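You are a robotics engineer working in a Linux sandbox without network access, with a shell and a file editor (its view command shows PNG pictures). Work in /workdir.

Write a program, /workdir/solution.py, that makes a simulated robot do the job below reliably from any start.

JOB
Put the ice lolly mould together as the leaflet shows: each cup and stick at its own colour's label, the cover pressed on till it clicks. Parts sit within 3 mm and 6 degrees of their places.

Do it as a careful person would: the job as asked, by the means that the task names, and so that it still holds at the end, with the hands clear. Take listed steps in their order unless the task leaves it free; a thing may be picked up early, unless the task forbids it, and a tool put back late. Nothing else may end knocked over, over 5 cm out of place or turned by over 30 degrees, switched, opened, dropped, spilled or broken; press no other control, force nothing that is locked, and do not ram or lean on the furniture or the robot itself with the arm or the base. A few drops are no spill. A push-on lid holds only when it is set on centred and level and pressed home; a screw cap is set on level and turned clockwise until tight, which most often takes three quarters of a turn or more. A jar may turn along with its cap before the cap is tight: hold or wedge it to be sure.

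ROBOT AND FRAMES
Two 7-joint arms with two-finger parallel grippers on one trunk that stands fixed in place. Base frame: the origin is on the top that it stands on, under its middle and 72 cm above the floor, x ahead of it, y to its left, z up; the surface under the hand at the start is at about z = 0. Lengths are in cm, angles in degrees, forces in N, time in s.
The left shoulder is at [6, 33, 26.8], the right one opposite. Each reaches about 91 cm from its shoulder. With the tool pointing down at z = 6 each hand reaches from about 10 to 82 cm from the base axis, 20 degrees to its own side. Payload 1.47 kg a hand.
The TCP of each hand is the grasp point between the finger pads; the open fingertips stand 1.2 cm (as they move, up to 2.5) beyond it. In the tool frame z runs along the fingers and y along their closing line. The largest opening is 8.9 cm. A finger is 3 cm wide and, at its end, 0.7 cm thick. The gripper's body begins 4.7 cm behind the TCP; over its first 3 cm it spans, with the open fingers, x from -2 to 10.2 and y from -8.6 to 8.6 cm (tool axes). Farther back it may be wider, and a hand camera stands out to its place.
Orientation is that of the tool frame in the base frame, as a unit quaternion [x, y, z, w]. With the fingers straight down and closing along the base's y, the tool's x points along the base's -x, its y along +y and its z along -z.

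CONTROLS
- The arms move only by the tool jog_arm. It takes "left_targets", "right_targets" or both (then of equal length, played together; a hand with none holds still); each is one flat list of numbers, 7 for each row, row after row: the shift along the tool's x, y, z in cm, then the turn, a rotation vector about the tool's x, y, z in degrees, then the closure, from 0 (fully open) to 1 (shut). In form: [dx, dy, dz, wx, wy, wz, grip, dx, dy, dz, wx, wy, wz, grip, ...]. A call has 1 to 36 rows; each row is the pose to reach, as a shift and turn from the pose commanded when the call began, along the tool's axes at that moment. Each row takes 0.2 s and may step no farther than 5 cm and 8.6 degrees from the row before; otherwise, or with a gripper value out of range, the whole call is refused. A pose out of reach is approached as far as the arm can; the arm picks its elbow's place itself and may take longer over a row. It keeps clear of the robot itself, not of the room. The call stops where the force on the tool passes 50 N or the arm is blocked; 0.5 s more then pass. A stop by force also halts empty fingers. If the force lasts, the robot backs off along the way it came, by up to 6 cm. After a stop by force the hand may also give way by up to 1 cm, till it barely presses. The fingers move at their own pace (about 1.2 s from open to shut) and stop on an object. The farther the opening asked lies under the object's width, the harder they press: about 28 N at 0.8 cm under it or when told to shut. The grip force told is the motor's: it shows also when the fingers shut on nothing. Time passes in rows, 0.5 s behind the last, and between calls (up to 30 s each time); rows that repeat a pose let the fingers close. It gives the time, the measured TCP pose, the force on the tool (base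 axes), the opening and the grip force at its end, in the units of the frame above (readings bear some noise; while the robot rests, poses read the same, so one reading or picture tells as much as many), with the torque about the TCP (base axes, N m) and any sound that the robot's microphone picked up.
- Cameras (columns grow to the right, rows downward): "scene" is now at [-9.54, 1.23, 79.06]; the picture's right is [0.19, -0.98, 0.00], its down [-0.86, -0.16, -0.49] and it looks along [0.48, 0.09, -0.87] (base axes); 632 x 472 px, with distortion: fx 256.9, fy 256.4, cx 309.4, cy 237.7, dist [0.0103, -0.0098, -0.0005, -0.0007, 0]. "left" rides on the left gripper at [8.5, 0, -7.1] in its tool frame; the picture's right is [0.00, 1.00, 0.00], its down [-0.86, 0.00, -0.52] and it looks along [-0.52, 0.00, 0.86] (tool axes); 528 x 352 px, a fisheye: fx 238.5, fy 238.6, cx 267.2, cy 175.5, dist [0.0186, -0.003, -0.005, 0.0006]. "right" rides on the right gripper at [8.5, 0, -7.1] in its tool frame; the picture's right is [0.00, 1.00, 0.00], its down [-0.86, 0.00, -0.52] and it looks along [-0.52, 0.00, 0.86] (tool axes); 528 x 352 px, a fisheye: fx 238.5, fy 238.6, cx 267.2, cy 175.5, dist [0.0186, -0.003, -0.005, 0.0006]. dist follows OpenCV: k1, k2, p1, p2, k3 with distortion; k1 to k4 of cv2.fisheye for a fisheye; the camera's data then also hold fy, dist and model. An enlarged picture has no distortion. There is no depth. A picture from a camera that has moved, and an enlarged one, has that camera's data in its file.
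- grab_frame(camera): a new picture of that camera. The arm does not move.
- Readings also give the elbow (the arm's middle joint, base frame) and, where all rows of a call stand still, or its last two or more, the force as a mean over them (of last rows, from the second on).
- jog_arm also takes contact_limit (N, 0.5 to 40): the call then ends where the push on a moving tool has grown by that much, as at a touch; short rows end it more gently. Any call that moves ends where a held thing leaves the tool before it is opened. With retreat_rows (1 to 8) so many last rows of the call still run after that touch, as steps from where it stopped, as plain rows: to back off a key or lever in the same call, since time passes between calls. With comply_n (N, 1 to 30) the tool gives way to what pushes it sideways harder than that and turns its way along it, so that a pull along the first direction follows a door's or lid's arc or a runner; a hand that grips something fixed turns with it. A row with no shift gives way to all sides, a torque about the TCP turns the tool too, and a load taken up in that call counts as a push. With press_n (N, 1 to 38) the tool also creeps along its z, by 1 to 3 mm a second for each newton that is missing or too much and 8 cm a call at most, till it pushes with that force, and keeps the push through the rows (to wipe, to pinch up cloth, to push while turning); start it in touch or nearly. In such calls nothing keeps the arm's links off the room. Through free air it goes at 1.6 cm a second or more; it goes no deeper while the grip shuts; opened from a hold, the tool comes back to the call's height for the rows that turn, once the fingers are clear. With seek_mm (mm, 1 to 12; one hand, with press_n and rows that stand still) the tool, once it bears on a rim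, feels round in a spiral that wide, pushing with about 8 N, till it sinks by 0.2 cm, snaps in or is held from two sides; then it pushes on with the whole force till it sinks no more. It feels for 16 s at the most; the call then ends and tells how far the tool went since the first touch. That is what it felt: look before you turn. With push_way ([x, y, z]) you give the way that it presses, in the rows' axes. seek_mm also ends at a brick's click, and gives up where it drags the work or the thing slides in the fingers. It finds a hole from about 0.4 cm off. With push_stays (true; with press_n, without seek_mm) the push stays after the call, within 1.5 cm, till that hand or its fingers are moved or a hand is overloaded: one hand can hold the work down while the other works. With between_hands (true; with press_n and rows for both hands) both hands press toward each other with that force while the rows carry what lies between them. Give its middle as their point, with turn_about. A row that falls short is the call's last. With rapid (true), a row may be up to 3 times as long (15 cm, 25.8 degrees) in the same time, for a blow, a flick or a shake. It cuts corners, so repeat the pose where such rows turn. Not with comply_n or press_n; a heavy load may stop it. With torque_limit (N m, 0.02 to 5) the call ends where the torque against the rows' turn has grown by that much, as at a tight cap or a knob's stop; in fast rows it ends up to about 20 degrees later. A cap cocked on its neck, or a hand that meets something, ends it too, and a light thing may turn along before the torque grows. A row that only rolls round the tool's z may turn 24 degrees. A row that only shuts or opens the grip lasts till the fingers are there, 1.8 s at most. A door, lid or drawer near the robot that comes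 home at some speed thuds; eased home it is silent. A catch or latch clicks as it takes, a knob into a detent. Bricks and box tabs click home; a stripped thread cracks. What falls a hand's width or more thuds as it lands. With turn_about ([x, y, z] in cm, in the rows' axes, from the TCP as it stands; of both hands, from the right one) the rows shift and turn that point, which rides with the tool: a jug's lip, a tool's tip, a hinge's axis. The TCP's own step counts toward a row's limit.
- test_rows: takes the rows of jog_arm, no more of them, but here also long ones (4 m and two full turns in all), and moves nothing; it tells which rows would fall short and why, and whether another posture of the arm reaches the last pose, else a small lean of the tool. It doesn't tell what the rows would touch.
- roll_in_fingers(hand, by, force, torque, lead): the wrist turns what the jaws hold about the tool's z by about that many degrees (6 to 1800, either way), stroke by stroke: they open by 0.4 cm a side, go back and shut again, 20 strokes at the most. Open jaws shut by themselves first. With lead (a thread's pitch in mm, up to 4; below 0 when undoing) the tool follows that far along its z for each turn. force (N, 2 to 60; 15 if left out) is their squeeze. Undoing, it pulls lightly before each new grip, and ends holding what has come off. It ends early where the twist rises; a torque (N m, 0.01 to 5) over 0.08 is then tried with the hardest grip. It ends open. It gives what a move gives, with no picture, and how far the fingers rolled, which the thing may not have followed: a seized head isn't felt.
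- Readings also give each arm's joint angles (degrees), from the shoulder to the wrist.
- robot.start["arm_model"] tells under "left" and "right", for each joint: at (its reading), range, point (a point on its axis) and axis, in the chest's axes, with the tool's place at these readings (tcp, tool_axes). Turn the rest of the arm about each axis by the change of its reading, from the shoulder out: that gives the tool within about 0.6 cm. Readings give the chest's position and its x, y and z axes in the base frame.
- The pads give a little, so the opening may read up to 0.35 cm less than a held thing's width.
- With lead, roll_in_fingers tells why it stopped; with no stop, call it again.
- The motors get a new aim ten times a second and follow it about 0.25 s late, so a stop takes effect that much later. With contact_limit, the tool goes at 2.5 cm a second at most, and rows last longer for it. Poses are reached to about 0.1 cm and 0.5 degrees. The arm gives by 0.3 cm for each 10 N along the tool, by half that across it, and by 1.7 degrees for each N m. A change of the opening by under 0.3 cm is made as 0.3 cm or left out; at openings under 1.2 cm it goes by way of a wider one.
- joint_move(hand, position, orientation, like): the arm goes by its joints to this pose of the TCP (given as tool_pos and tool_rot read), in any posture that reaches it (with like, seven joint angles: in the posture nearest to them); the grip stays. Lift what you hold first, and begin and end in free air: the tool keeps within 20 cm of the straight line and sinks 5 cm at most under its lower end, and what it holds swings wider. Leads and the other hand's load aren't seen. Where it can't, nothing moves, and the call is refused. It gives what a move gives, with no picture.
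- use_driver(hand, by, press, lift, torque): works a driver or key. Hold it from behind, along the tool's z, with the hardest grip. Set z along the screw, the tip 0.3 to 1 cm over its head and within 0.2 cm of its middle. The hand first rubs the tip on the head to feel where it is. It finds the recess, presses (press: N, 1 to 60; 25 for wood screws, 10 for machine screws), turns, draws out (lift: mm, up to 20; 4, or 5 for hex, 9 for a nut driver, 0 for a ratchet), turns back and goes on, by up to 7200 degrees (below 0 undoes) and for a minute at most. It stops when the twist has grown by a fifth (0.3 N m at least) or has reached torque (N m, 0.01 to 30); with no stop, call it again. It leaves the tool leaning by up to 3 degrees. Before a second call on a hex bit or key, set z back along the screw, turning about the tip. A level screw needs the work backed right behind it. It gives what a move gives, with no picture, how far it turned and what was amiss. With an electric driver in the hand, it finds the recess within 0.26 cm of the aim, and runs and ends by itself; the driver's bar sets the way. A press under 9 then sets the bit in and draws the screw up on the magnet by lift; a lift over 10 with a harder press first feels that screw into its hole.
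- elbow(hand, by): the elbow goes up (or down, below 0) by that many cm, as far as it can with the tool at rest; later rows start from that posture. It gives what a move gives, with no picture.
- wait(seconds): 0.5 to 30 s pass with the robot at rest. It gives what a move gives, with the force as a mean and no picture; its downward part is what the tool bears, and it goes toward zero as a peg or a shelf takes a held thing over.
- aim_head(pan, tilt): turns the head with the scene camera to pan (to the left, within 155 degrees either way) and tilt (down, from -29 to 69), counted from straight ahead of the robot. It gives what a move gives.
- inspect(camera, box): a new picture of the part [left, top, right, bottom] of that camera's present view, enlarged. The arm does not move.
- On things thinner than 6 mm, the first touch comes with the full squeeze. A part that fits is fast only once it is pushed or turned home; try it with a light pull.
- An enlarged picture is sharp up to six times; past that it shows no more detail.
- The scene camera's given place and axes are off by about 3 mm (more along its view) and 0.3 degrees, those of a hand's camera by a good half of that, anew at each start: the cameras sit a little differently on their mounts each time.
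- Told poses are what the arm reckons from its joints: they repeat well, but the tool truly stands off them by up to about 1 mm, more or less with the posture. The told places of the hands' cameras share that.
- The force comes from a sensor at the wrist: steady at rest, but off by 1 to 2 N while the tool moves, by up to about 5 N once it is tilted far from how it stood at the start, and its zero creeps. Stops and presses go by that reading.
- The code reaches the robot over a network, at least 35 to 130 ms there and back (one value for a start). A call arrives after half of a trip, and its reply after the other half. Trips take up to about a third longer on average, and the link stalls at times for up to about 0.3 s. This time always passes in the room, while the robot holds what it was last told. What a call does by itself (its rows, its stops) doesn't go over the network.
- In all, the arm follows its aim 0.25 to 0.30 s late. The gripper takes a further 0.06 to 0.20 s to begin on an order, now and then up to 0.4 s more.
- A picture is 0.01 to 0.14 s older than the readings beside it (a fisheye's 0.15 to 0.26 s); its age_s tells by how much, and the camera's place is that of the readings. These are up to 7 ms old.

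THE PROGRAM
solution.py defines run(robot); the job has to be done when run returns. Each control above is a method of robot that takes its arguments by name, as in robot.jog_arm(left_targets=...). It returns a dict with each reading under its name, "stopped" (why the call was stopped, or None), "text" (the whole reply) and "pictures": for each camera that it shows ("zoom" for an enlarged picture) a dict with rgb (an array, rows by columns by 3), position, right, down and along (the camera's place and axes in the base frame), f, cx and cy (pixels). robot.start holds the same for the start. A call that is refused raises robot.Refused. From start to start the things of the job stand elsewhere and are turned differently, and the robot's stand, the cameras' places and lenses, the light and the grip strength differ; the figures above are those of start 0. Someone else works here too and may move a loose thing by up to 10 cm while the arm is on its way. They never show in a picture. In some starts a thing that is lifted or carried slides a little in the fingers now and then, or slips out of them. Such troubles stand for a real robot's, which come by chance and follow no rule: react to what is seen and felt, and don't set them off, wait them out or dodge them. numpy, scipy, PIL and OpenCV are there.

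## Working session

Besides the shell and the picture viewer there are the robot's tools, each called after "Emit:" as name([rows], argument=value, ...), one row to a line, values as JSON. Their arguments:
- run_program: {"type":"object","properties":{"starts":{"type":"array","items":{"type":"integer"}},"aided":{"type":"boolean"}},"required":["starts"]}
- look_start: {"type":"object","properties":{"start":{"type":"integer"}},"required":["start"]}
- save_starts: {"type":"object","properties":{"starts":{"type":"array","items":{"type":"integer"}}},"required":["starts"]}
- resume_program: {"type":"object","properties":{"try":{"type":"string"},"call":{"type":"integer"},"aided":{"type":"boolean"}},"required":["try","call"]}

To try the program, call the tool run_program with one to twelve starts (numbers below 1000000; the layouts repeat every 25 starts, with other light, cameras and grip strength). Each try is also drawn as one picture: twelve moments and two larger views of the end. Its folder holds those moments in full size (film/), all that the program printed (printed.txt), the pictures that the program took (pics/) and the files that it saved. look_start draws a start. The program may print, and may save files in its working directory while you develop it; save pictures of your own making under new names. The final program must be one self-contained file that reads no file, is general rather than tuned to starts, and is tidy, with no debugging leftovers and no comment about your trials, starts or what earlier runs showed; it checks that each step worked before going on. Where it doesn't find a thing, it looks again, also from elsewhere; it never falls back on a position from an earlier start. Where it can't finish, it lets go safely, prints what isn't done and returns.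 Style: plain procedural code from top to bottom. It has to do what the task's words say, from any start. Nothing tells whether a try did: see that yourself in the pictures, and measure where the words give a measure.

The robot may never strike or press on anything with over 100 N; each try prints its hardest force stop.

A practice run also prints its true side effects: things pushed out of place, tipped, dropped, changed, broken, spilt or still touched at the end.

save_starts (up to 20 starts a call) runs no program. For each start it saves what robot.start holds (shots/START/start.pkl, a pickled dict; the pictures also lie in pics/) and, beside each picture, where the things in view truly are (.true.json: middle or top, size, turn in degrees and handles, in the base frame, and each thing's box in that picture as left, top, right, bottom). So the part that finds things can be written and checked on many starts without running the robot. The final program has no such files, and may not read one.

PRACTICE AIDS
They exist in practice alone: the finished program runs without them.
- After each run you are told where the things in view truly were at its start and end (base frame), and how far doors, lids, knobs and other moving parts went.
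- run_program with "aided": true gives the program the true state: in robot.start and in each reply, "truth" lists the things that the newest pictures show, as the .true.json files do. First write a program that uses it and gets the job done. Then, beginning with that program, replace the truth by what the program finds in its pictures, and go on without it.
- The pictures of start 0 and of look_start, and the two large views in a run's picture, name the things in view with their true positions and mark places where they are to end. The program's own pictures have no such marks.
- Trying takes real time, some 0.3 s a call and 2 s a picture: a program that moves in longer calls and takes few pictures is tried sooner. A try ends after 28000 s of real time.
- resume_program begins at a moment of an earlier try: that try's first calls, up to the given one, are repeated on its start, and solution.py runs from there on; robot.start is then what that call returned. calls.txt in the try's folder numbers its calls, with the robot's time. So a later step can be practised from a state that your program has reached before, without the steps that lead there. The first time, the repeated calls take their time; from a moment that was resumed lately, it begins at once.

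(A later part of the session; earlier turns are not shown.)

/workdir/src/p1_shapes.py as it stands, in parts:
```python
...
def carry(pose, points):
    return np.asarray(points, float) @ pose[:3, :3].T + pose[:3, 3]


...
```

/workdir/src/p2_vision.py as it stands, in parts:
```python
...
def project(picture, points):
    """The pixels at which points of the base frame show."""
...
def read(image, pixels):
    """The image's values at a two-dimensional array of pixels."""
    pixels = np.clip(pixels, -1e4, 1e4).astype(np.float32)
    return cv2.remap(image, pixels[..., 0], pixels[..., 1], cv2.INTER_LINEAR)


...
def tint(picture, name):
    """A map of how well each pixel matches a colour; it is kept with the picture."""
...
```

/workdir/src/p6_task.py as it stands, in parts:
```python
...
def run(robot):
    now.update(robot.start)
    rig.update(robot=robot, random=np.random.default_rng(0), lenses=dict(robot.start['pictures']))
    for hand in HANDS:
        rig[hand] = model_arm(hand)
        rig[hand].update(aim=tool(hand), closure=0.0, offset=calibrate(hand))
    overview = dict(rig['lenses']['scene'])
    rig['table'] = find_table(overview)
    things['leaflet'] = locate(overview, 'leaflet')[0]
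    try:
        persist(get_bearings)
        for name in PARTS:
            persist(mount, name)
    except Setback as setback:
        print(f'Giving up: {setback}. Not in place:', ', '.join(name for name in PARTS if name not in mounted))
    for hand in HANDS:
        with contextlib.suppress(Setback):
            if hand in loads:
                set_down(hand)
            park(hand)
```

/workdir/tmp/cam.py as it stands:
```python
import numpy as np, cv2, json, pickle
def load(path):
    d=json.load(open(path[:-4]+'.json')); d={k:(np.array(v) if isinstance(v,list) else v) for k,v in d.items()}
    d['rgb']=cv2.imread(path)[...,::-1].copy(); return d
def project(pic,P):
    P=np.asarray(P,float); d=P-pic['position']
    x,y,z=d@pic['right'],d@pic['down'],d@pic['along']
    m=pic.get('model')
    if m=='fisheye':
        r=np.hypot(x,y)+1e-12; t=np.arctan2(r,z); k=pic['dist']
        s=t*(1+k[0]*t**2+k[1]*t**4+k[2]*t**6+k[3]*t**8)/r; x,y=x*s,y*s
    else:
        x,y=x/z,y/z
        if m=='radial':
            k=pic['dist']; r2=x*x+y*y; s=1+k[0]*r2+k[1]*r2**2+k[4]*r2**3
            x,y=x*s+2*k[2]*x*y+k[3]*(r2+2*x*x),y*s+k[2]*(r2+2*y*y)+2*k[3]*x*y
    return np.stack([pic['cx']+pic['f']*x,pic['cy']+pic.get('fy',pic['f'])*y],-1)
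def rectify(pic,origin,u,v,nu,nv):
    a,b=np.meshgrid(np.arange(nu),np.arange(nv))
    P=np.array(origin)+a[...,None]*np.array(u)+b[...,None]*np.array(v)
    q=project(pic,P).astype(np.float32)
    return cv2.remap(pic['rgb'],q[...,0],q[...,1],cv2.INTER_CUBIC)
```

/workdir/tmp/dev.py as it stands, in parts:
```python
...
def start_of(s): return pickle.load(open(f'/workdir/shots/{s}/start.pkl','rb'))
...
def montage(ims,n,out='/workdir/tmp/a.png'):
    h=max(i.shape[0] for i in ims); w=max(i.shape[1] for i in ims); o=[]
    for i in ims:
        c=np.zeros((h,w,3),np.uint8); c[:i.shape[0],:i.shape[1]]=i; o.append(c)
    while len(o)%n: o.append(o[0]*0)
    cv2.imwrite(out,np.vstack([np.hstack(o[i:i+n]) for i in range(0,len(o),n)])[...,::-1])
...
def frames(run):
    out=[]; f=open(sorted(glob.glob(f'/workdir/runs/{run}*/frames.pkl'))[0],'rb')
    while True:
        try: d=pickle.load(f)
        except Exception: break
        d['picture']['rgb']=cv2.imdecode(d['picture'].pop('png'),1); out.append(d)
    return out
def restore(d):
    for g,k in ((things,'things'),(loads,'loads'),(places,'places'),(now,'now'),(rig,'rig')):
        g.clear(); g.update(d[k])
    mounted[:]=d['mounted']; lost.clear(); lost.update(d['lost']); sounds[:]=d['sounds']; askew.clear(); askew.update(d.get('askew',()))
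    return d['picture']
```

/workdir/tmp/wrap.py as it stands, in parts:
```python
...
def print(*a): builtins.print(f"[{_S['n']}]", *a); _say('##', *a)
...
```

View /workdir/tmp/a.png

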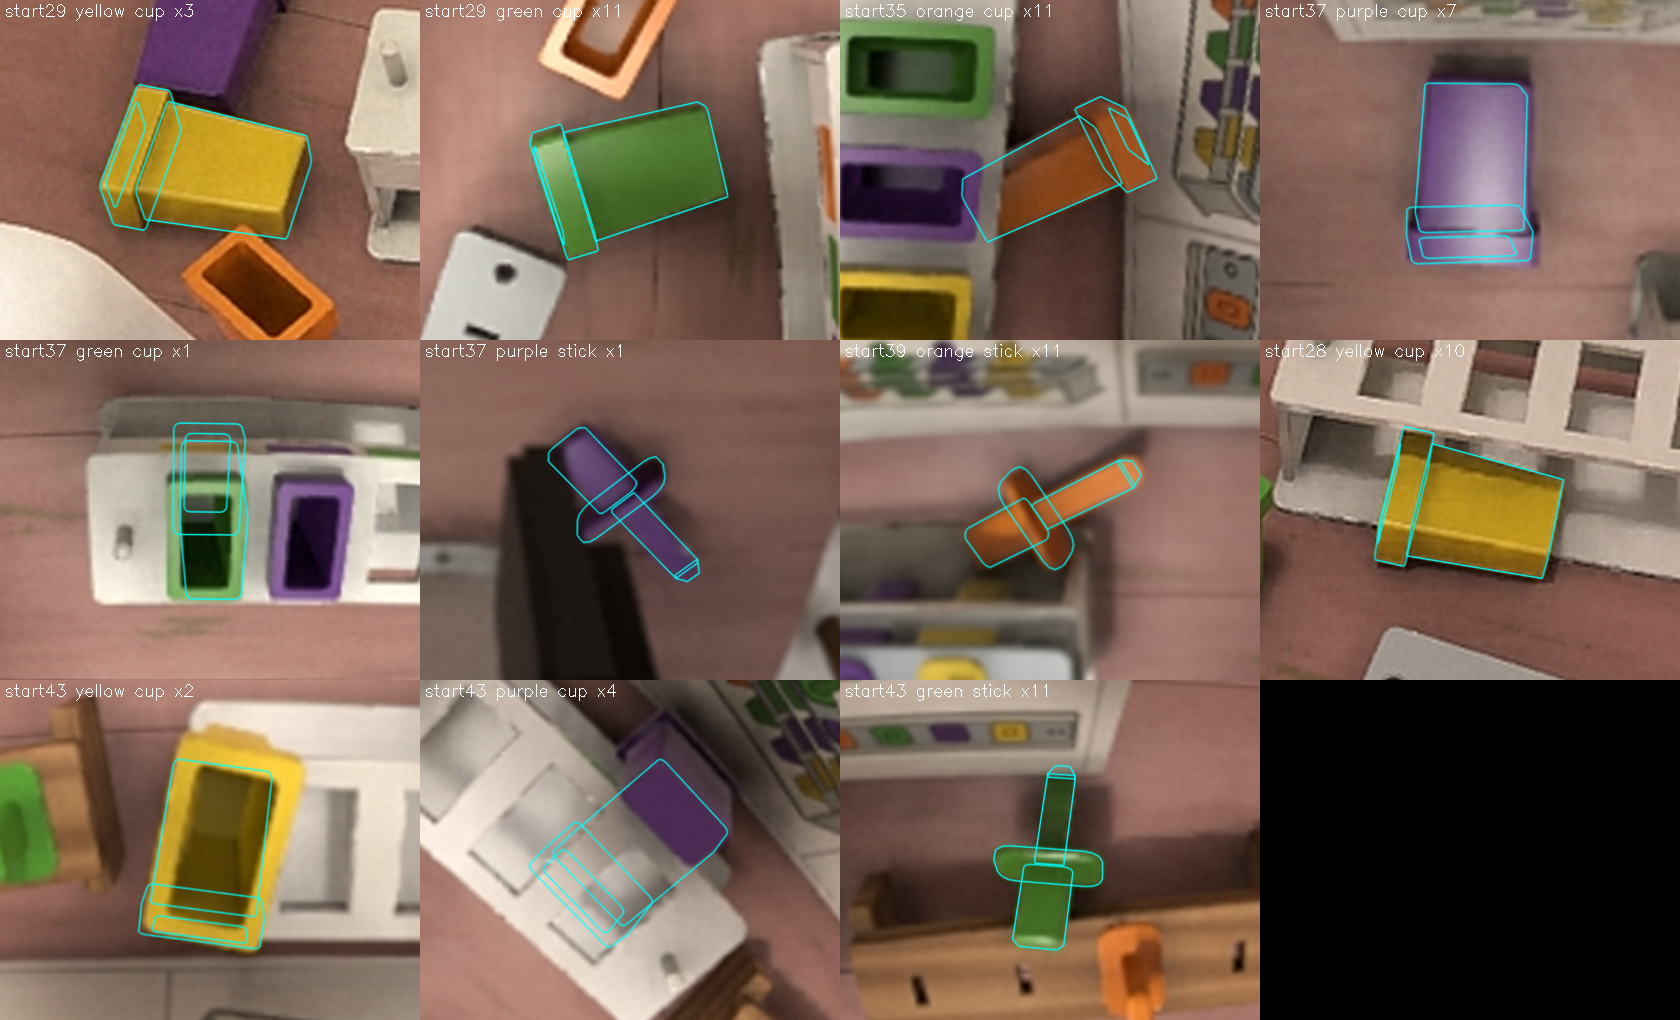

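```bash
cd /workdir && cat > tmp/t1.py <<'EOF'
exec(open('/workdir/tmp/dev.py').read())
F=frames('017_start37'); ims=[]
for k in (117,124):
    p=restore(F[k-1]); c=project(p,carry(F[116]['truth']['green stick'],[0,0,6]))
    for im in (p['rgb'],np.dstack([tint(p,'yellow')*255]*3).astype(np.uint8),np.dstack([tint(p,'green')*255]*3).astype(np.uint8)):
        ims.append(cv2.resize(cv2.getRectSubPix(im,(220,140),tuple(map(float,c))),None,fx=2,fy=2))
    px=cv2.getRectSubPix(p['rgb'],(9,9),tuple(map(float,c))).astype(np.float32)
    print(px.mean((0,1)),np.median(cv2.cvtColor(px+3,cv2.COLOR_RGB2HSV),(0,1)))
montage(ims,3)
EOF
python tmp/t1.py; df -h /workdir | tail -1; du -sh shots runs
```

```text
[77.90124  77.82716  13.382716] [61.846153    0.79746836 81.        ]
[ 83.049385 111.358025  59.802467] [ 92.          0.5660377 105.       ]
/dev/vda        252G  4.1G   78G   5% /
72M	shots
2.6G	runs
```

View /workdir/tmp/a.png

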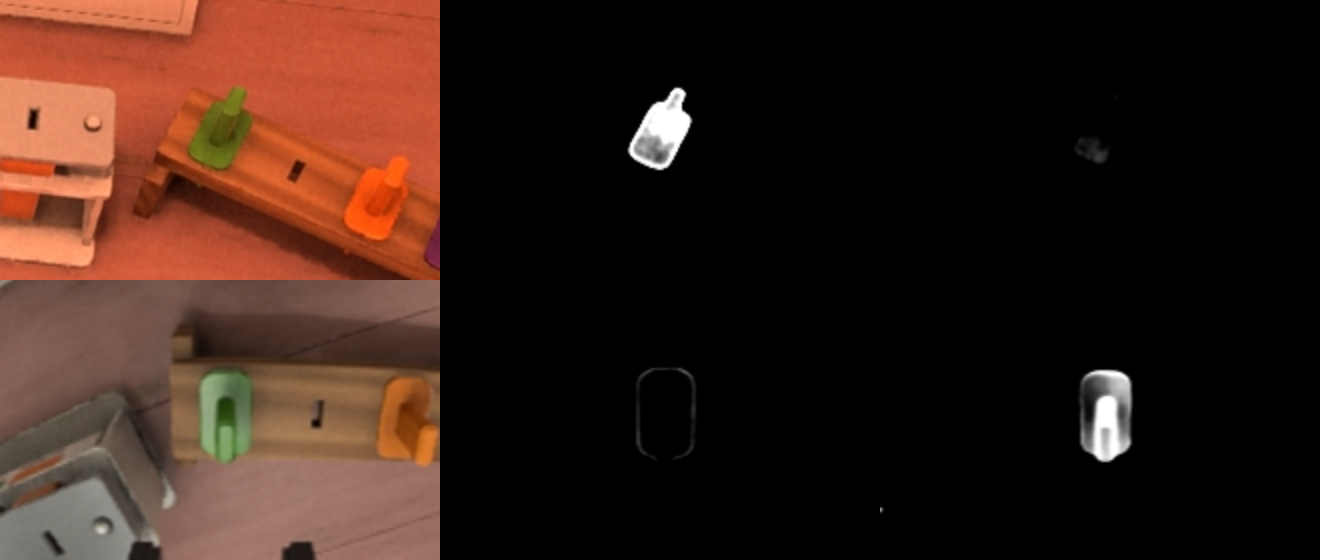

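Emit:
save_starts(starts=[100,101,102,103,104,105,106,107,108,109,110,111,112,113,114,115,116,117,118,119])

```text
shots/100: start.pkl, pics/000_scene.true.json, pics/000_right.true.json, pics/000_left.true.json
shots/101: start.pkl, pics/000_scene.true.json, pics/000_right.true.json, pics/000_left.true.json
shots/102: start.pkl, pics/000_scene.true.json, pics/000_right.true.json, pics/000_left.true.json
shots/103: start.pkl, pics/000_scene.true.json, pics/000_right.true.json, pics/000_left.true.json
shots/104: start.pkl, pics/000_scene.true.json, pics/000_right.true.json, pics/000_left.true.json
shots/105: start.pkl, pics/000_scene.true.json, pics/000_right.true.json, pics/000_left.true.json
shots/106: start.pkl, pics/000_scene.true.json, pics/000_right.true.json, pics/000_left.true.json
shots/107: start.pkl, pics/000_scene.true.json, pics/000_right.true.json, pics/000_left.true.json
shots/108: start.pkl, pics/000_scene.true.json, pics/000_right.true.json, pics/000_left.true.json
shots/109: start.pkl, pics/000_scene.true.json, pics/000_right.true.json, pics/000_left.true.json
shots/110: start.pkl, pics/000_scene.true.json, pics/000_right.true.json, pics/000_left.true.json
shots/111: start.pkl, pics/000_scene.true.json, pics/000_right.true.json, pics/000_left.true.json
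shots/112: start.pkl, pics/000_scene.true.json, pics/000_right.true.json, pics/000_left.true.json
shots/113: start.pkl, pics/000_scene.true.json, pics/000_right.true.json, pics/000_left.true.json
shots/114: start.pkl, pics/000_scene.true.json, pics/000_right.true.json, pics/000_left.true.json
shots/115: start.pkl, pics/000_scene.true.json, pics/000_right.true.json, pics/000_left.true.json
shots/116: start.pkl, pics/000_scene.true.json, pics/000_right.true.json, pics/000_left.true.json
shots/117: start.pkl, pics/000_scene.true.json, pics/000_right.true.json, pics/000_left.true.json
shots/118: start.pkl, pics/000_scene.true.json, pics/000_right.true.json, pics/000_left.true.json
shots/119: start.pkl, pics/000_scene.true.json, pics/000_right.true.json, pics/000_left.true.json
```

```bash
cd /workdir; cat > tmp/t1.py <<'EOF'
exec(open('/workdir/tmp/dev.py').read())
F=frames('017_start37'); st=pickle.load(open('runs/017_start37/start.pkl','rb'))
ims=[cv2.resize(st['pictures']['scene']['rgb'],(316,236))]
S=[d for d in F if d['camera']=='scene']
for d in S[:4]+S[4::7]:
    im=cv2.resize(d['picture']['rgb'],(316,236)); cv2.putText(im,f"n{d['n']} t{d['now']['time_s']:.0f}",(4,16),0,.55,(255,255,255),1); ims.append(im)
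montage(ims[:15],5)
ims=[cv2.resize(start_of(s)['pictures']['scene']['rgb'],(316,236)) for s in range(100,120)]
montage(ims,5,'/workdir/tmp/b.png')
EOF
python tmp/t1.py
```

```text
(no output)
```

View /workdir/tmp/a.png

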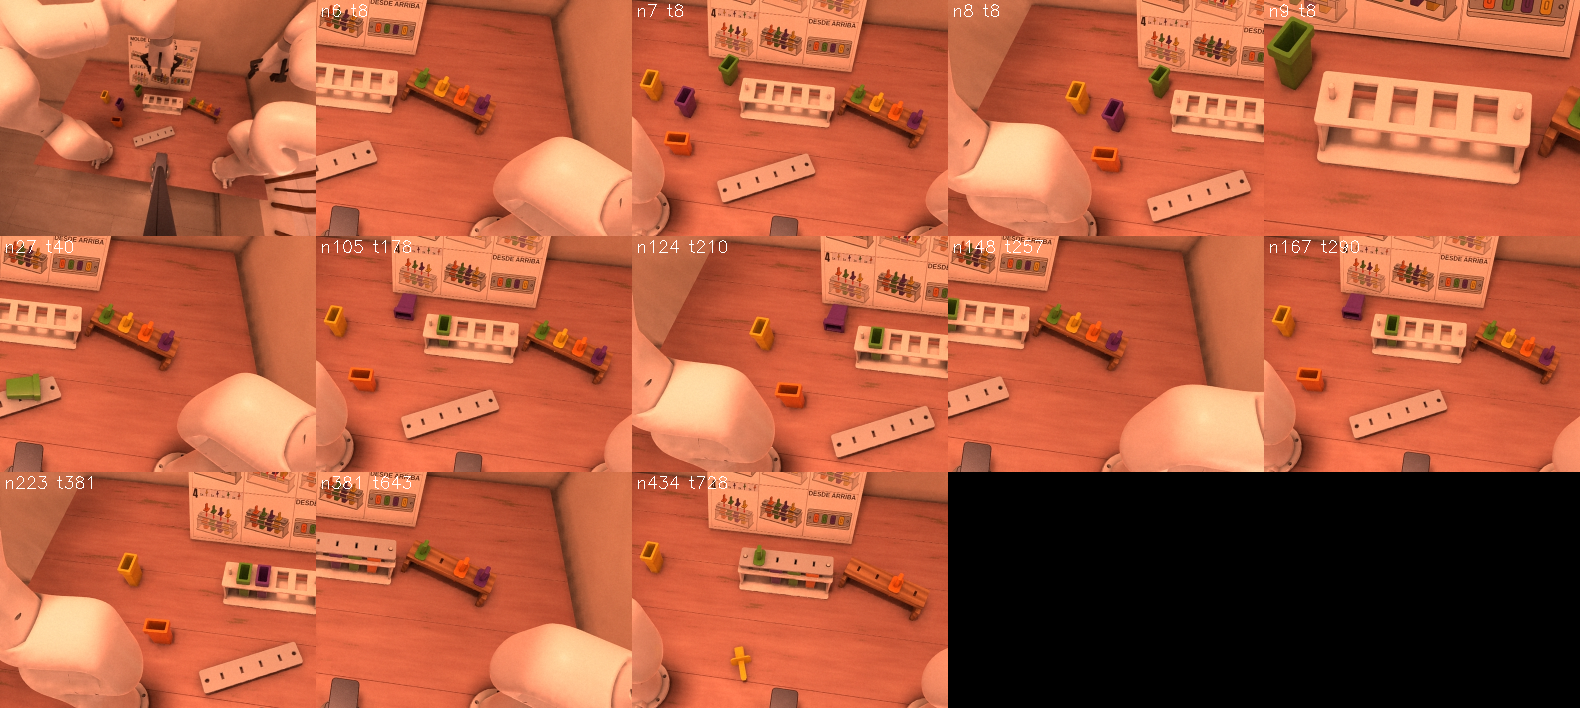

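View /workdir/tmp/b.png

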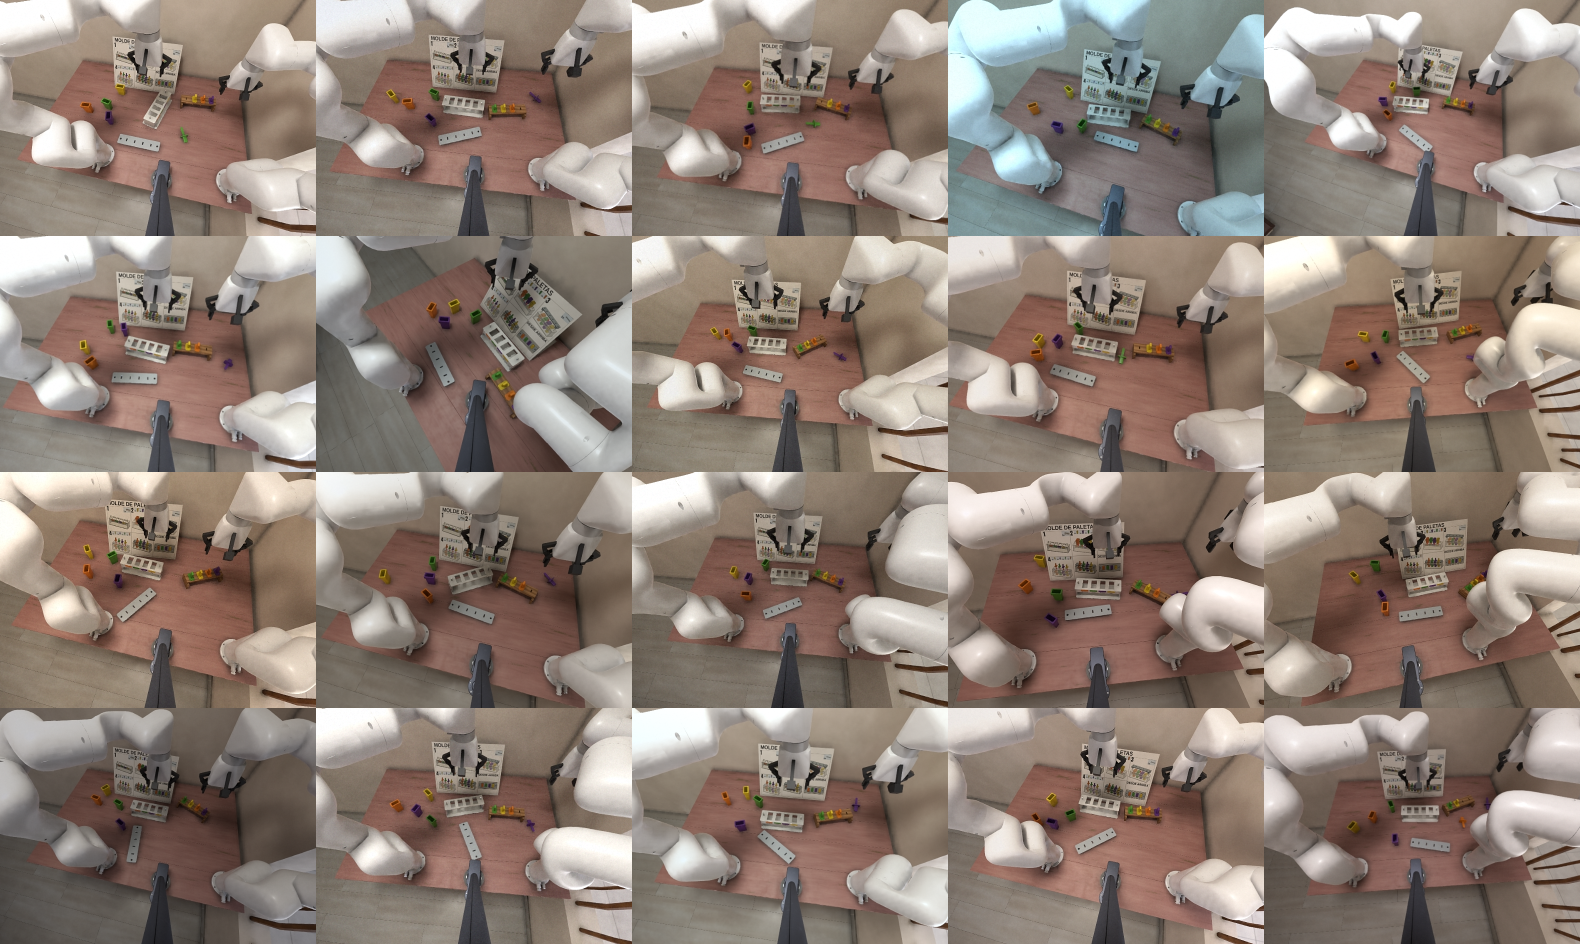

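```bash
cd /workdir && ls && wc -l src/* && cat src/p1_shapes.py src/p2_vision.py
```

```text
build.sh
pics
runs
shots
solution.py
src
src_015
src_016
start0
tmp
  185 src/p1_shapes.py
  174 src/p2_vision.py
  190 src/p3_finding.py
  363 src/p4_arms.py
  254 src/p5_looking.py
  392 src/p6_task.py
 1558 total
"""Puts the ice lolly mould together: cups into the rack, cover on, sticks in.

Lengths are in cm and angles in degrees. A pose is a 4 x 4 matrix in the base frame.
"""
import contextlib
import itertools

import cv2
import numpy as np
from scipy.spatial import ConvexHull
from scipy.spatial.distance import cdist
from scipy.spatial.transform import Rotation

# ---------------------------------------------------------------- poses

UP = np.array([0.0, 0.0, 1.0])


def shift(x=0.0, y=0.0, z=0.0):
    pose = np.eye(4)
    pose[:3, 3] = x, y, z
    return pose


def turn(x=0.0, y=0.0, z=0.0):
    """The pose that turns by this rotation vector."""
    pose = np.eye(4)
    pose[:3, :3] = Rotation.from_rotvec([x, y, z], degrees=True).as_matrix()
    return pose


def inverse(pose):
    return np.linalg.inv(pose)


def carry(pose, points):
    return np.asarray(points, float) @ pose[:3, :3].T + pose[:3, 3]


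def turn_of(pose):
    return Rotation.from_matrix(pose[:3, :3]).as_rotvec(degrees=True)


def apart(a, b):
    """The distance and the angle between two poses."""
    step = inverse(a) @ b
    return np.linalg.norm(step[:3, 3]), np.linalg.norm(turn_of(step))


def unit(vectors):
    return vectors / (np.linalg.norm(vectors, axis=-1, keepdims=True) + 1e-12)


def heading(vector):
    return np.degrees(np.arctan2(vector[1], vector[0]))


def slope(vector):
    """The angle between a unit vector and the vertical."""
    return np.degrees(np.arccos(np.clip(vector[2], -1, 1)))


def on_table(x, y, yaw):
    return shift(x, y) @ turn(z=yaw)


# ---------------------------------------------------------------- shapes of the parts


def ring(half_x, half_y, radius, z, x=0.0, y=0.0):
    """The corners of a level rounded rectangle, anticlockwise."""
    corners = []
    for quarter, (sx, sy) in enumerate(((1, 1), (-1, 1), (-1, -1), (1, -1))):
        for angle in np.radians(90 * quarter + np.array([0, 30, 60, 90] if radius else [0])):
            corners.append([x + sx * (half_x - radius) + radius * np.cos(angle),
                            y + sy * (half_y - radius) + radius * np.sin(angle), z])
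    return np.array(corners)


def solid(*rings):
    """A convex body, as its corners and its bounding planes."""
    points = np.vstack(rings)
    return {'points': points, 'planes': np.unique(ConvexHull(points).equations.round(4), axis=0)}


def slab(half_x, half_y, radius, low, high, x=0.0, y=0.0, bevel=0.0):
    levels = ((low, bevel), (low + bevel, 0), (high - bevel, 0), (high, bevel))
    return solid(*[ring(half_x - b, half_y - b, max(radius - b, 0), z, x, y) for z, b in levels])


def corners_of(shape):
    return np.vstack([body['points'] for body in shape['solids']])


def middle_of(shape):
    return (corners_of(shape).min(0) + corners_of(shape).max(0)) / 2


def block(half_x, half_y, low, high, x=0.0, y=0.0):
    """A box that the arms keep clear of: its centre and its half sizes."""
    return shift(x, y, (low + high) / 2), np.array([half_x, half_y, (high - low) / 2])


COLOURS = ('yellow', 'purple', 'green', 'orange')
PARTS = [colour + ' cup' for colour in COLOURS] + ['cover'] + [colour + ' stick' for colour in COLOURS]
HOLES = (-6.9, -2.3, 2.3, 6.9)
PINS = (-10.4, 10.4)
RACK_TOP, COVER_TOP, STAND_TOP = 7.0, 1.95, 5.8
CUP_RIM, CUP_TOP = 6.2, 7.6
BLADE, GUARD_TOP, STICK_TOP = 5.2, 5.6, 9.2
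LABEL_Y, LABEL_Z = 3.62, 6.15
TABLE_SIZE = (80.0, 120.0)

# solids: convex pieces; loops: rims of holes in the top face; blocks: boxes to keep clear of.
SHAPES = {
    'rack': {
        'solids': [slab(12.0, 3.6, 0.6, 6.5, RACK_TOP, bevel=0.05), slab(12.0, 4.8, 0.9, 0, 0.4, bevel=0.05)]
        + [slab(0.25, 3.4, 0, 0.4, 6.5, x=x) for x in (-11.55, 11.55)]
        + [slab(0.4, 0.4, 0.39, RACK_TOP - 0.2, 9.4, x=x, bevel=0.15) for x in PINS],
        'loops': [ring(11.97, 3.57, 0.6, RACK_TOP)] + [ring(1.43, 2.53, 0, RACK_TOP, x=x) for x in HOLES],
        'blocks': [block(12.0, 3.6, 0, RACK_TOP), block(12.0, 4.8, 0, 0.4)]
        + [block(0.4, 0.4, RACK_TOP, 9.4, x=x) for x in PINS]},
    'cover': {
        'solids': [slab(11.7, 2.8, 0.6, 1.45, COVER_TOP, bevel=0.05)]
        + [slab(1.1, 2.4, 0.4, 0, 1.45, x=x) for x in PINS],
        'loops': [ring(11.65, 2.75, 0.55, COVER_TOP)] + [ring(0.38, 0.88, 0, COVER_TOP, x=x) for x in HOLES]
        + [ring(0.23, 0.73, 0, COVER_TOP - 0.15, x=x) for x in HOLES]
        + [ring(0.6, 0.6, 0.59, COVER_TOP, x=x) for x in PINS],
        'blocks': [block(11.7, 2.8, 0, COVER_TOP)]},
    'cup': {
        'solids': [slab(1.66, 2.76, 0.3, CUP_RIM, CUP_TOP, bevel=0.05),
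                   solid(ring(1.16, 2.12, 0.3, 0), ring(1.32, 2.4, 0.3, CUP_RIM))],
        'loops': [ring(1.1, 2.2, 0.3, CUP_TOP)],
        'blocks': [block(1.65, 2.75, CUP_RIM, CUP_TOP), block(1.25, 2.3, 0, CUP_RIM)]},
    'stick': {
        'solids': [slab(1.4, 2.4, 0.8, BLADE, GUARD_TOP, bevel=0.05),
                   solid(ring(0.5, 1.1, 0.4, GUARD_TOP), ring(0.5, 1.1, 0.4, STICK_TOP - 0.2),
                         ring(0.3, 0.9, 0.2, STICK_TOP)),
                   slab(0.15, 0.65, 0, 0.5, BLADE), solid(ring(0.15, 0.35, 0, 0), ring(0.15, 0.65, 0, 0.5))],
        'loops': [],
        'blocks': [block(1.4, 2.4, BLADE, GUARD_TOP), block(0.5, 1.1, GUARD_TOP, STICK_TOP),
                   block(0.15, 0.65, 0, BLADE)]},
    'stand': {
        'solids': [slab(10.45, 2.7, 0, 4.3, STAND_TOP)] + [slab(0.6, 4.0, 0, 0, 4.1, x=x) for x in (-9.95, 9.95)],
        'loops': [ring(0.22, 0.75, 0, STAND_TOP, x=x) for x in (-7.5, -2.5, 2.5, 7.5)],
        'blocks': [block(10.5, 2.8, 0, STAND_TOP)] + [block(0.6, 4.0, 0, 4.1, x=x) for x in (-9.95, 9.95)]},
    'leaflet': {
        'solids': [solid(ring(21.0, 0.05, 0, 0, y=-9.5), ring(21.0, 0.05, 0, 26.5, y=5.3))],
        'loops': [],
        'blocks': [(shift(0, -2.1, 13.25) @ turn(x=-29.2) @ shift(y=2), np.array([21.0, 2.2, 15.4])),
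                   block(21.0, 4.5, 0, 26.5, y=6.5), block(21.0, 6.0, 0, 10.0, y=3.0)]},
}
# What shows of the rack with its cover on, and of a stick in a slot.
COVERED_RACK = {
    'solids': SHAPES['rack']['solids'] + [solid(body['points'] + RACK_TOP * UP) for body in SHAPES['cover']['solids']],
    'loops': [loop + RACK_TOP * UP for loop in SHAPES['cover']['loops']] + SHAPES['rack']['loops'][:1]}
SLOTTED_STICK = {'solids': SHAPES['stick']['solids'][:2], 'loops': []}
LABEL = {'solids': [slab(1.8, 0.1, 0, LABEL_Z - 0.6, LABEL_Z + 0.6, y=y) for y in (-LABEL_Y, LABEL_Y)], 'loops': []}

# ---------------------------------------------------------------- shape of a hand

OPEN = 8.9


def tip_reach(opening):
    """How far the fingertips stand beyond the TCP; they swing on links 5.5 cm long."""
    return np.sqrt(5.5 ** 2 - ((opening - 1.8) / 2) ** 2) - 3.0


def finger_shape(opening):
    """Both fingers in the tool frame: the plates, then the ribs on their backs."""
    tip, upright = tip_reach(opening), turn(x=90)
    layers = ((1.59, 2.1, 0.4, 0.2, 0.69, 2.1), (1.51, 2.0, 0.4, 0.0, 0.2, 2.11), (0.8, 2.6, 0.6, 0.7, 1.45, 3.4))
    return {'loops': [], 'solids': [
        solid(*[carry(upright, ring(hx, hz, radius, side * (opening / 2 + depth), y=tip - back))
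                for depth in (inner, outer)])
        for hx, hz, radius, inner, outer, back in layers for side in (-1, 1)]}


def hand_shape(opening):
    """All of a hand that its own camera has to look past: the fingers, their links and the palm."""
    tip, gap = tip_reach(opening), opening / 2
    arms = [solid(ring(1.3, 1.2, 0, tip - 3.0, y=side * (gap + 1.3)), ring(1.3, 1.8, 0, tip - 6, y=side * (gap + 2.4)),
                  ring(1.3, 2.5, 0, -7, y=side * (gap / 2 + 3))) for side in (-1, 1)]
    return {'loops': [], 'solids': finger_shape(opening)['solids'] + arms + [solid(ring(2.3, 5, 0, -4.7), ring(3.7, 4, 0, -15))]}

# ---------------------------------------------------------------- pictures


def project(picture, points):
    """The pixels at which points of the base frame show."""
    offset = np.asarray(points, float) - picture['position']
    x, y, z = (offset @ picture[axis] for axis in ('right', 'down', 'along'))
    k = picture.get('dist')
    if picture.get('model') == 'fisheye':
        radius = np.hypot(x, y) + 1e-9
        angle = np.arctan2(radius, z)
        scale = angle * np.polyval([k[3], k[2], k[1], k[0], 1], angle ** 2) / radius
        x, y = x * scale, y * scale
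    else:
        x, y = x / np.maximum(z, 0.1), y / np.maximum(z, 0.1)
        if k is not None:
            r2 = np.minimum(x * x + y * y, 3.0)
            scale = np.polyval([k[4], k[1], k[0], 1], r2)
            x, y = (x * scale + 2 * k[2] * x * y + k[3] * (r2 + 2 * x * x),
                    y * scale + 2 * k[3] * x * y + k[2] * (r2 + 2 * y * y))
    return np.stack([picture['cx'] + picture['f'] * x, picture['cy'] + picture.get('fy', picture['f']) * y], -1) - 0.5


def in_frame(picture, pixels, margin=2):
    rows, columns = picture['rgb'].shape[:2]
    inside = ((pixels >= margin) & (pixels <= [columns - 1 - margin, rows - 1 - margin])).all(-1)
    if picture.get('model') == 'fisheye':
        inside &= np.linalg.norm(pixels - [picture['cx'], picture['cy']], axis=-1) < 0.48 * columns - margin
    return inside


def read(image, pixels):
    """The image's values at a two-dimensional array of pixels."""
    pixels = np.clip(pixels, -1e4, 1e4).astype(np.float32)
    return cv2.remap(image, pixels[..., 0], pixels[..., 1], cv2.INTER_LINEAR)


def ramp(values, zero, one):
    return np.clip((values - zero) / (one - zero), 0, 1)


def tint(picture, name):
    """A map of how well each pixel matches a colour; it is kept with the picture."""
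    if name not in picture:
        rgb = cv2.GaussianBlur(picture['rgb'].astype(np.float32), (0, 0), 0.8)
        hue, saturation, value = cv2.split(cv2.cvtColor(rgb + 3, cv2.COLOR_RGB2HSV))
        red, green, blue = cv2.split(np.log(rgb + 8))
        if name in HUES:
            (first, low, high, last), (pale, rich) = HUES[name]
            picture[name] = (ramp(hue, first, low) * ramp(hue, last, high)
                             * ramp(saturation, pale, rich) * ramp(value, 10, 22))
        else:
            picture[name] = {'dark': ramp(value, 90, 40), 'red': red - green,
                             'grey': 2 * (green - red) + 0.5 * blue, 'wood': ramp(green - blue, 0.3, 0.5)}[name]
    return picture[name]


HUES = {'yellow': ((34, 41, 60, 68), (0.35, 0.6)), 'purple': ((235, 255, 310, 335), (0.15, 0.35)),
        'green': ((62, 78, 125, 145), (0.2, 0.4)), 'orange': ((8, 15, 29, 36), (0.52, 0.78))}
# What is left of each colour where glare makes it pale, as weights of red, green and blue.
CASTS = {'yellow': (0, 1, -1), 'purple': (0, -1, 1), 'green': (-0.5, 1, -0.5), 'orange': (1, -1, 0)}

# ---------------------------------------------------------------- fitting a shape to its edges


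def free_lengths(eye, rays, things):
    """How far each line of sight goes till it meets one of the (shape, pose) things."""
    lengths = np.full(len(rays), np.inf)
    for shape, pose in things:
        origin, turned = carry(inverse(pose), eye), rays @ pose[:3, :3]
        for body in shape['solids']:
            normals, offsets = body['planes'][:, :3], body['planes'][:, 3]
            rate = turned @ normals.T + 1e-12
            meet = -(normals @ origin + offsets) / rate
            enter, leave = np.where(rate < 0, meet, 0).max(1), np.where(rate > 0, meet, np.inf).min(1)
            lengths = np.minimum(lengths, np.where(enter < leave, enter, np.inf))
    return lengths


def screened(eye, points, things, short=0.35):
    """Which lines of sight meet one of the things at least `short` before their points."""
    return free_lengths(eye, unit(points - eye), things) < np.linalg.norm(points - eye, axis=1) - short


def edge_points(picture, shape, pose, others):
    """Points on the shape's visible edges in its own frame, their outward directions, and which are on its outline."""
    eye = carry(inverse(pose), picture['position'])
    lines = [(loop, False) for loop in shape['loops'] if eye[2] > loop[0, 2]]
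    for body in shape['solids']:
        rays = body['points'] - eye
        toward = unit(rays).mean(0)
        flat = rays @ np.linalg.svd(toward[None])[2][1:].T / (rays @ toward)[:, None]
        lines.append((body['points'][cv2.convexHull(flat.astype(np.float32), returnPoints=False).ravel()], True))
    points, outward, is_rim = [], [], []
    for line, rim in lines:
        steps = np.roll(line, -1, 0) - line
        pixels = project(picture, carry(pose, line))
        lengths = np.minimum(np.linalg.norm(np.roll(pixels, -1, 0) - pixels, axis=1), 600) + 1e-6
        marks = np.arange(2, lengths.sum(), np.clip(lengths.sum() / 40, 2.5, 7))
        index = np.searchsorted(np.cumsum(lengths), marks)
        share = 1 - (np.cumsum(lengths)[index] - marks) / lengths[index]
        on_line = line[index] + share[:, None] * steps[index]
        across = unit(np.cross(steps[index], on_line - eye))
        points.append(on_line)
        outward.append(across * np.sign((across * (on_line - line.mean(0))).sum(1, keepdims=True)))
        is_rim.append(np.full(len(marks), rim))
    points, outward, is_rim = np.vstack(points), np.vstack(outward), np.concatenate(is_rim)
    world, beside = carry(pose, points), carry(pose, points + 0.08 * outward)
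    keep = in_frame(picture, project(picture, world), 4)
    keep &= ~np.where(is_rim, screened(picture['position'], beside, [(shape, pose)], -1e3),
                      screened(picture['position'], world, [(shape, pose)], 0.5))
    for side in (-0.12, 0.12):
        keep &= ~screened(picture['position'], carry(pose, points + side * outward), others)
    return points[keep], outward[keep], is_rim[keep]


def edge_offsets(picture, pixels, normals, window, colour, is_rim):
    """How far along its normal the likeliest edge lies from each pixel, and how clear it is.

    On the outline, the colour has to fade outward.
    """
    steps = np.arange(-int(2.5 * window) - 4, int(2.5 * window) + 5)
    sideways = normals[:, ::-1] * [1.5, -1.5]
    lanes = [pixels[:, None] + k * sideways[:, None] + steps[:, None] * normals[:, None] for k in (-1, 0, 1)]
    rgb = picture['rgb'].astype(np.float32)
    blur = max(0.8, window / 6)
    profile = cv2.GaussianBlur(sum(read(rgb, lane) for lane in lanes) / 3, (2 * int(3 * blur) + 1, 1), blur)
    strength = np.linalg.norm(np.gradient(profile, axis=1), axis=2) * blur
    clear = strength / (strength + 5)
    if colour:
        match, gap = sum(read(tint(picture, colour), lane) for lane in lanes) / 3, int(2.5 + blur)
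        cast = profile @ CASTS.get(colour, (0, 0, 0))
        fades = [np.roll(values, gap, 1) - np.roll(values, -gap, 1) for values in (match, cast)]
        clear[is_rim] *= np.maximum(ramp(fades[0], 0.05, 0.5), 0.8 * ramp(fades[1], 3, 12))[is_rim]
    clear *= (strength >= np.roll(strength, 1, 1)) & (strength > np.roll(strength, -1, 1))
    best = 3 + np.argmax((clear * np.exp(-0.5 * (steps / window) ** 2))[:, 3:-3], 1)
    rows = np.arange(len(pixels))
    before, peak, after = (strength[rows, best + k] for k in (-1, 0, 1))
    fraction = np.clip(0.5 * (after - before) / (2 * peak - before - after + 1e-6), -0.5, 0.5)
    return steps[best] + fraction, clear[rows, best]


def fit(picture, shape, pose, frame, spread, colour=None, others=(), reach=0.6):
    """Moves a shape onto its edges in the picture.

    It may shift along and turn about the axes of `frame` by about the six values of `spread`, and the edges
    are sought `reach` far. Gives the new pose and the share of its visible edges that were found.
    """
    scale = picture['f'] / np.linalg.norm(pose[:3, 3] - picture['position'])
    stiffness = np.diag(1 / np.square(spread))
    change, moved, found = np.zeros(6), pose, 0.0
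    for window in np.geomspace(max(reach * scale, 3), 1.6, 6):
        points, outward, is_rim = edge_points(picture, shape, moved, others)
        if len(points) < 15:
            return pose, 0.0
        for _ in range(3):
            world = carry(moved, points)
            pixels = project(picture, world)
            rates = np.stack([project(picture, world + 0.01 * axis) - pixels for axis in np.eye(3)], 2) / 0.01
            normals = unit(np.einsum('nij,nj->ni', rates, outward @ moved[:3, :3].T))
            offsets, clear = edge_offsets(picture, pixels, normals, window, colour, is_rim)
            pull = np.einsum('ni,nij->nj', normals, rates)
            lever = world - carry(frame, change[:3])
            rows = np.hstack([pull @ frame[:3, :3], np.radians(np.cross(lever, pull)) @ frame[:3, :3]])
            step = np.zeros(6)
            for _ in range(3):
                weights = clear / (1 + ((offsets - rows @ step) / (0.6 * window)) ** 2) * 40 / window / len(points)
                step = np.linalg.solve(rows.T * weights @ rows + stiffness,
                                       rows.T * weights @ offsets - stiffness @ change)
            change += step
            moved = frame @ shift(*change[:3]) @ turn(*change[3:]) @ inverse(frame) @ pose
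        found = np.mean((np.abs(offsets - rows @ step) < 1.0 + 0.025 * scale) & (clear > 0.3))
    return moved, float(found)
```

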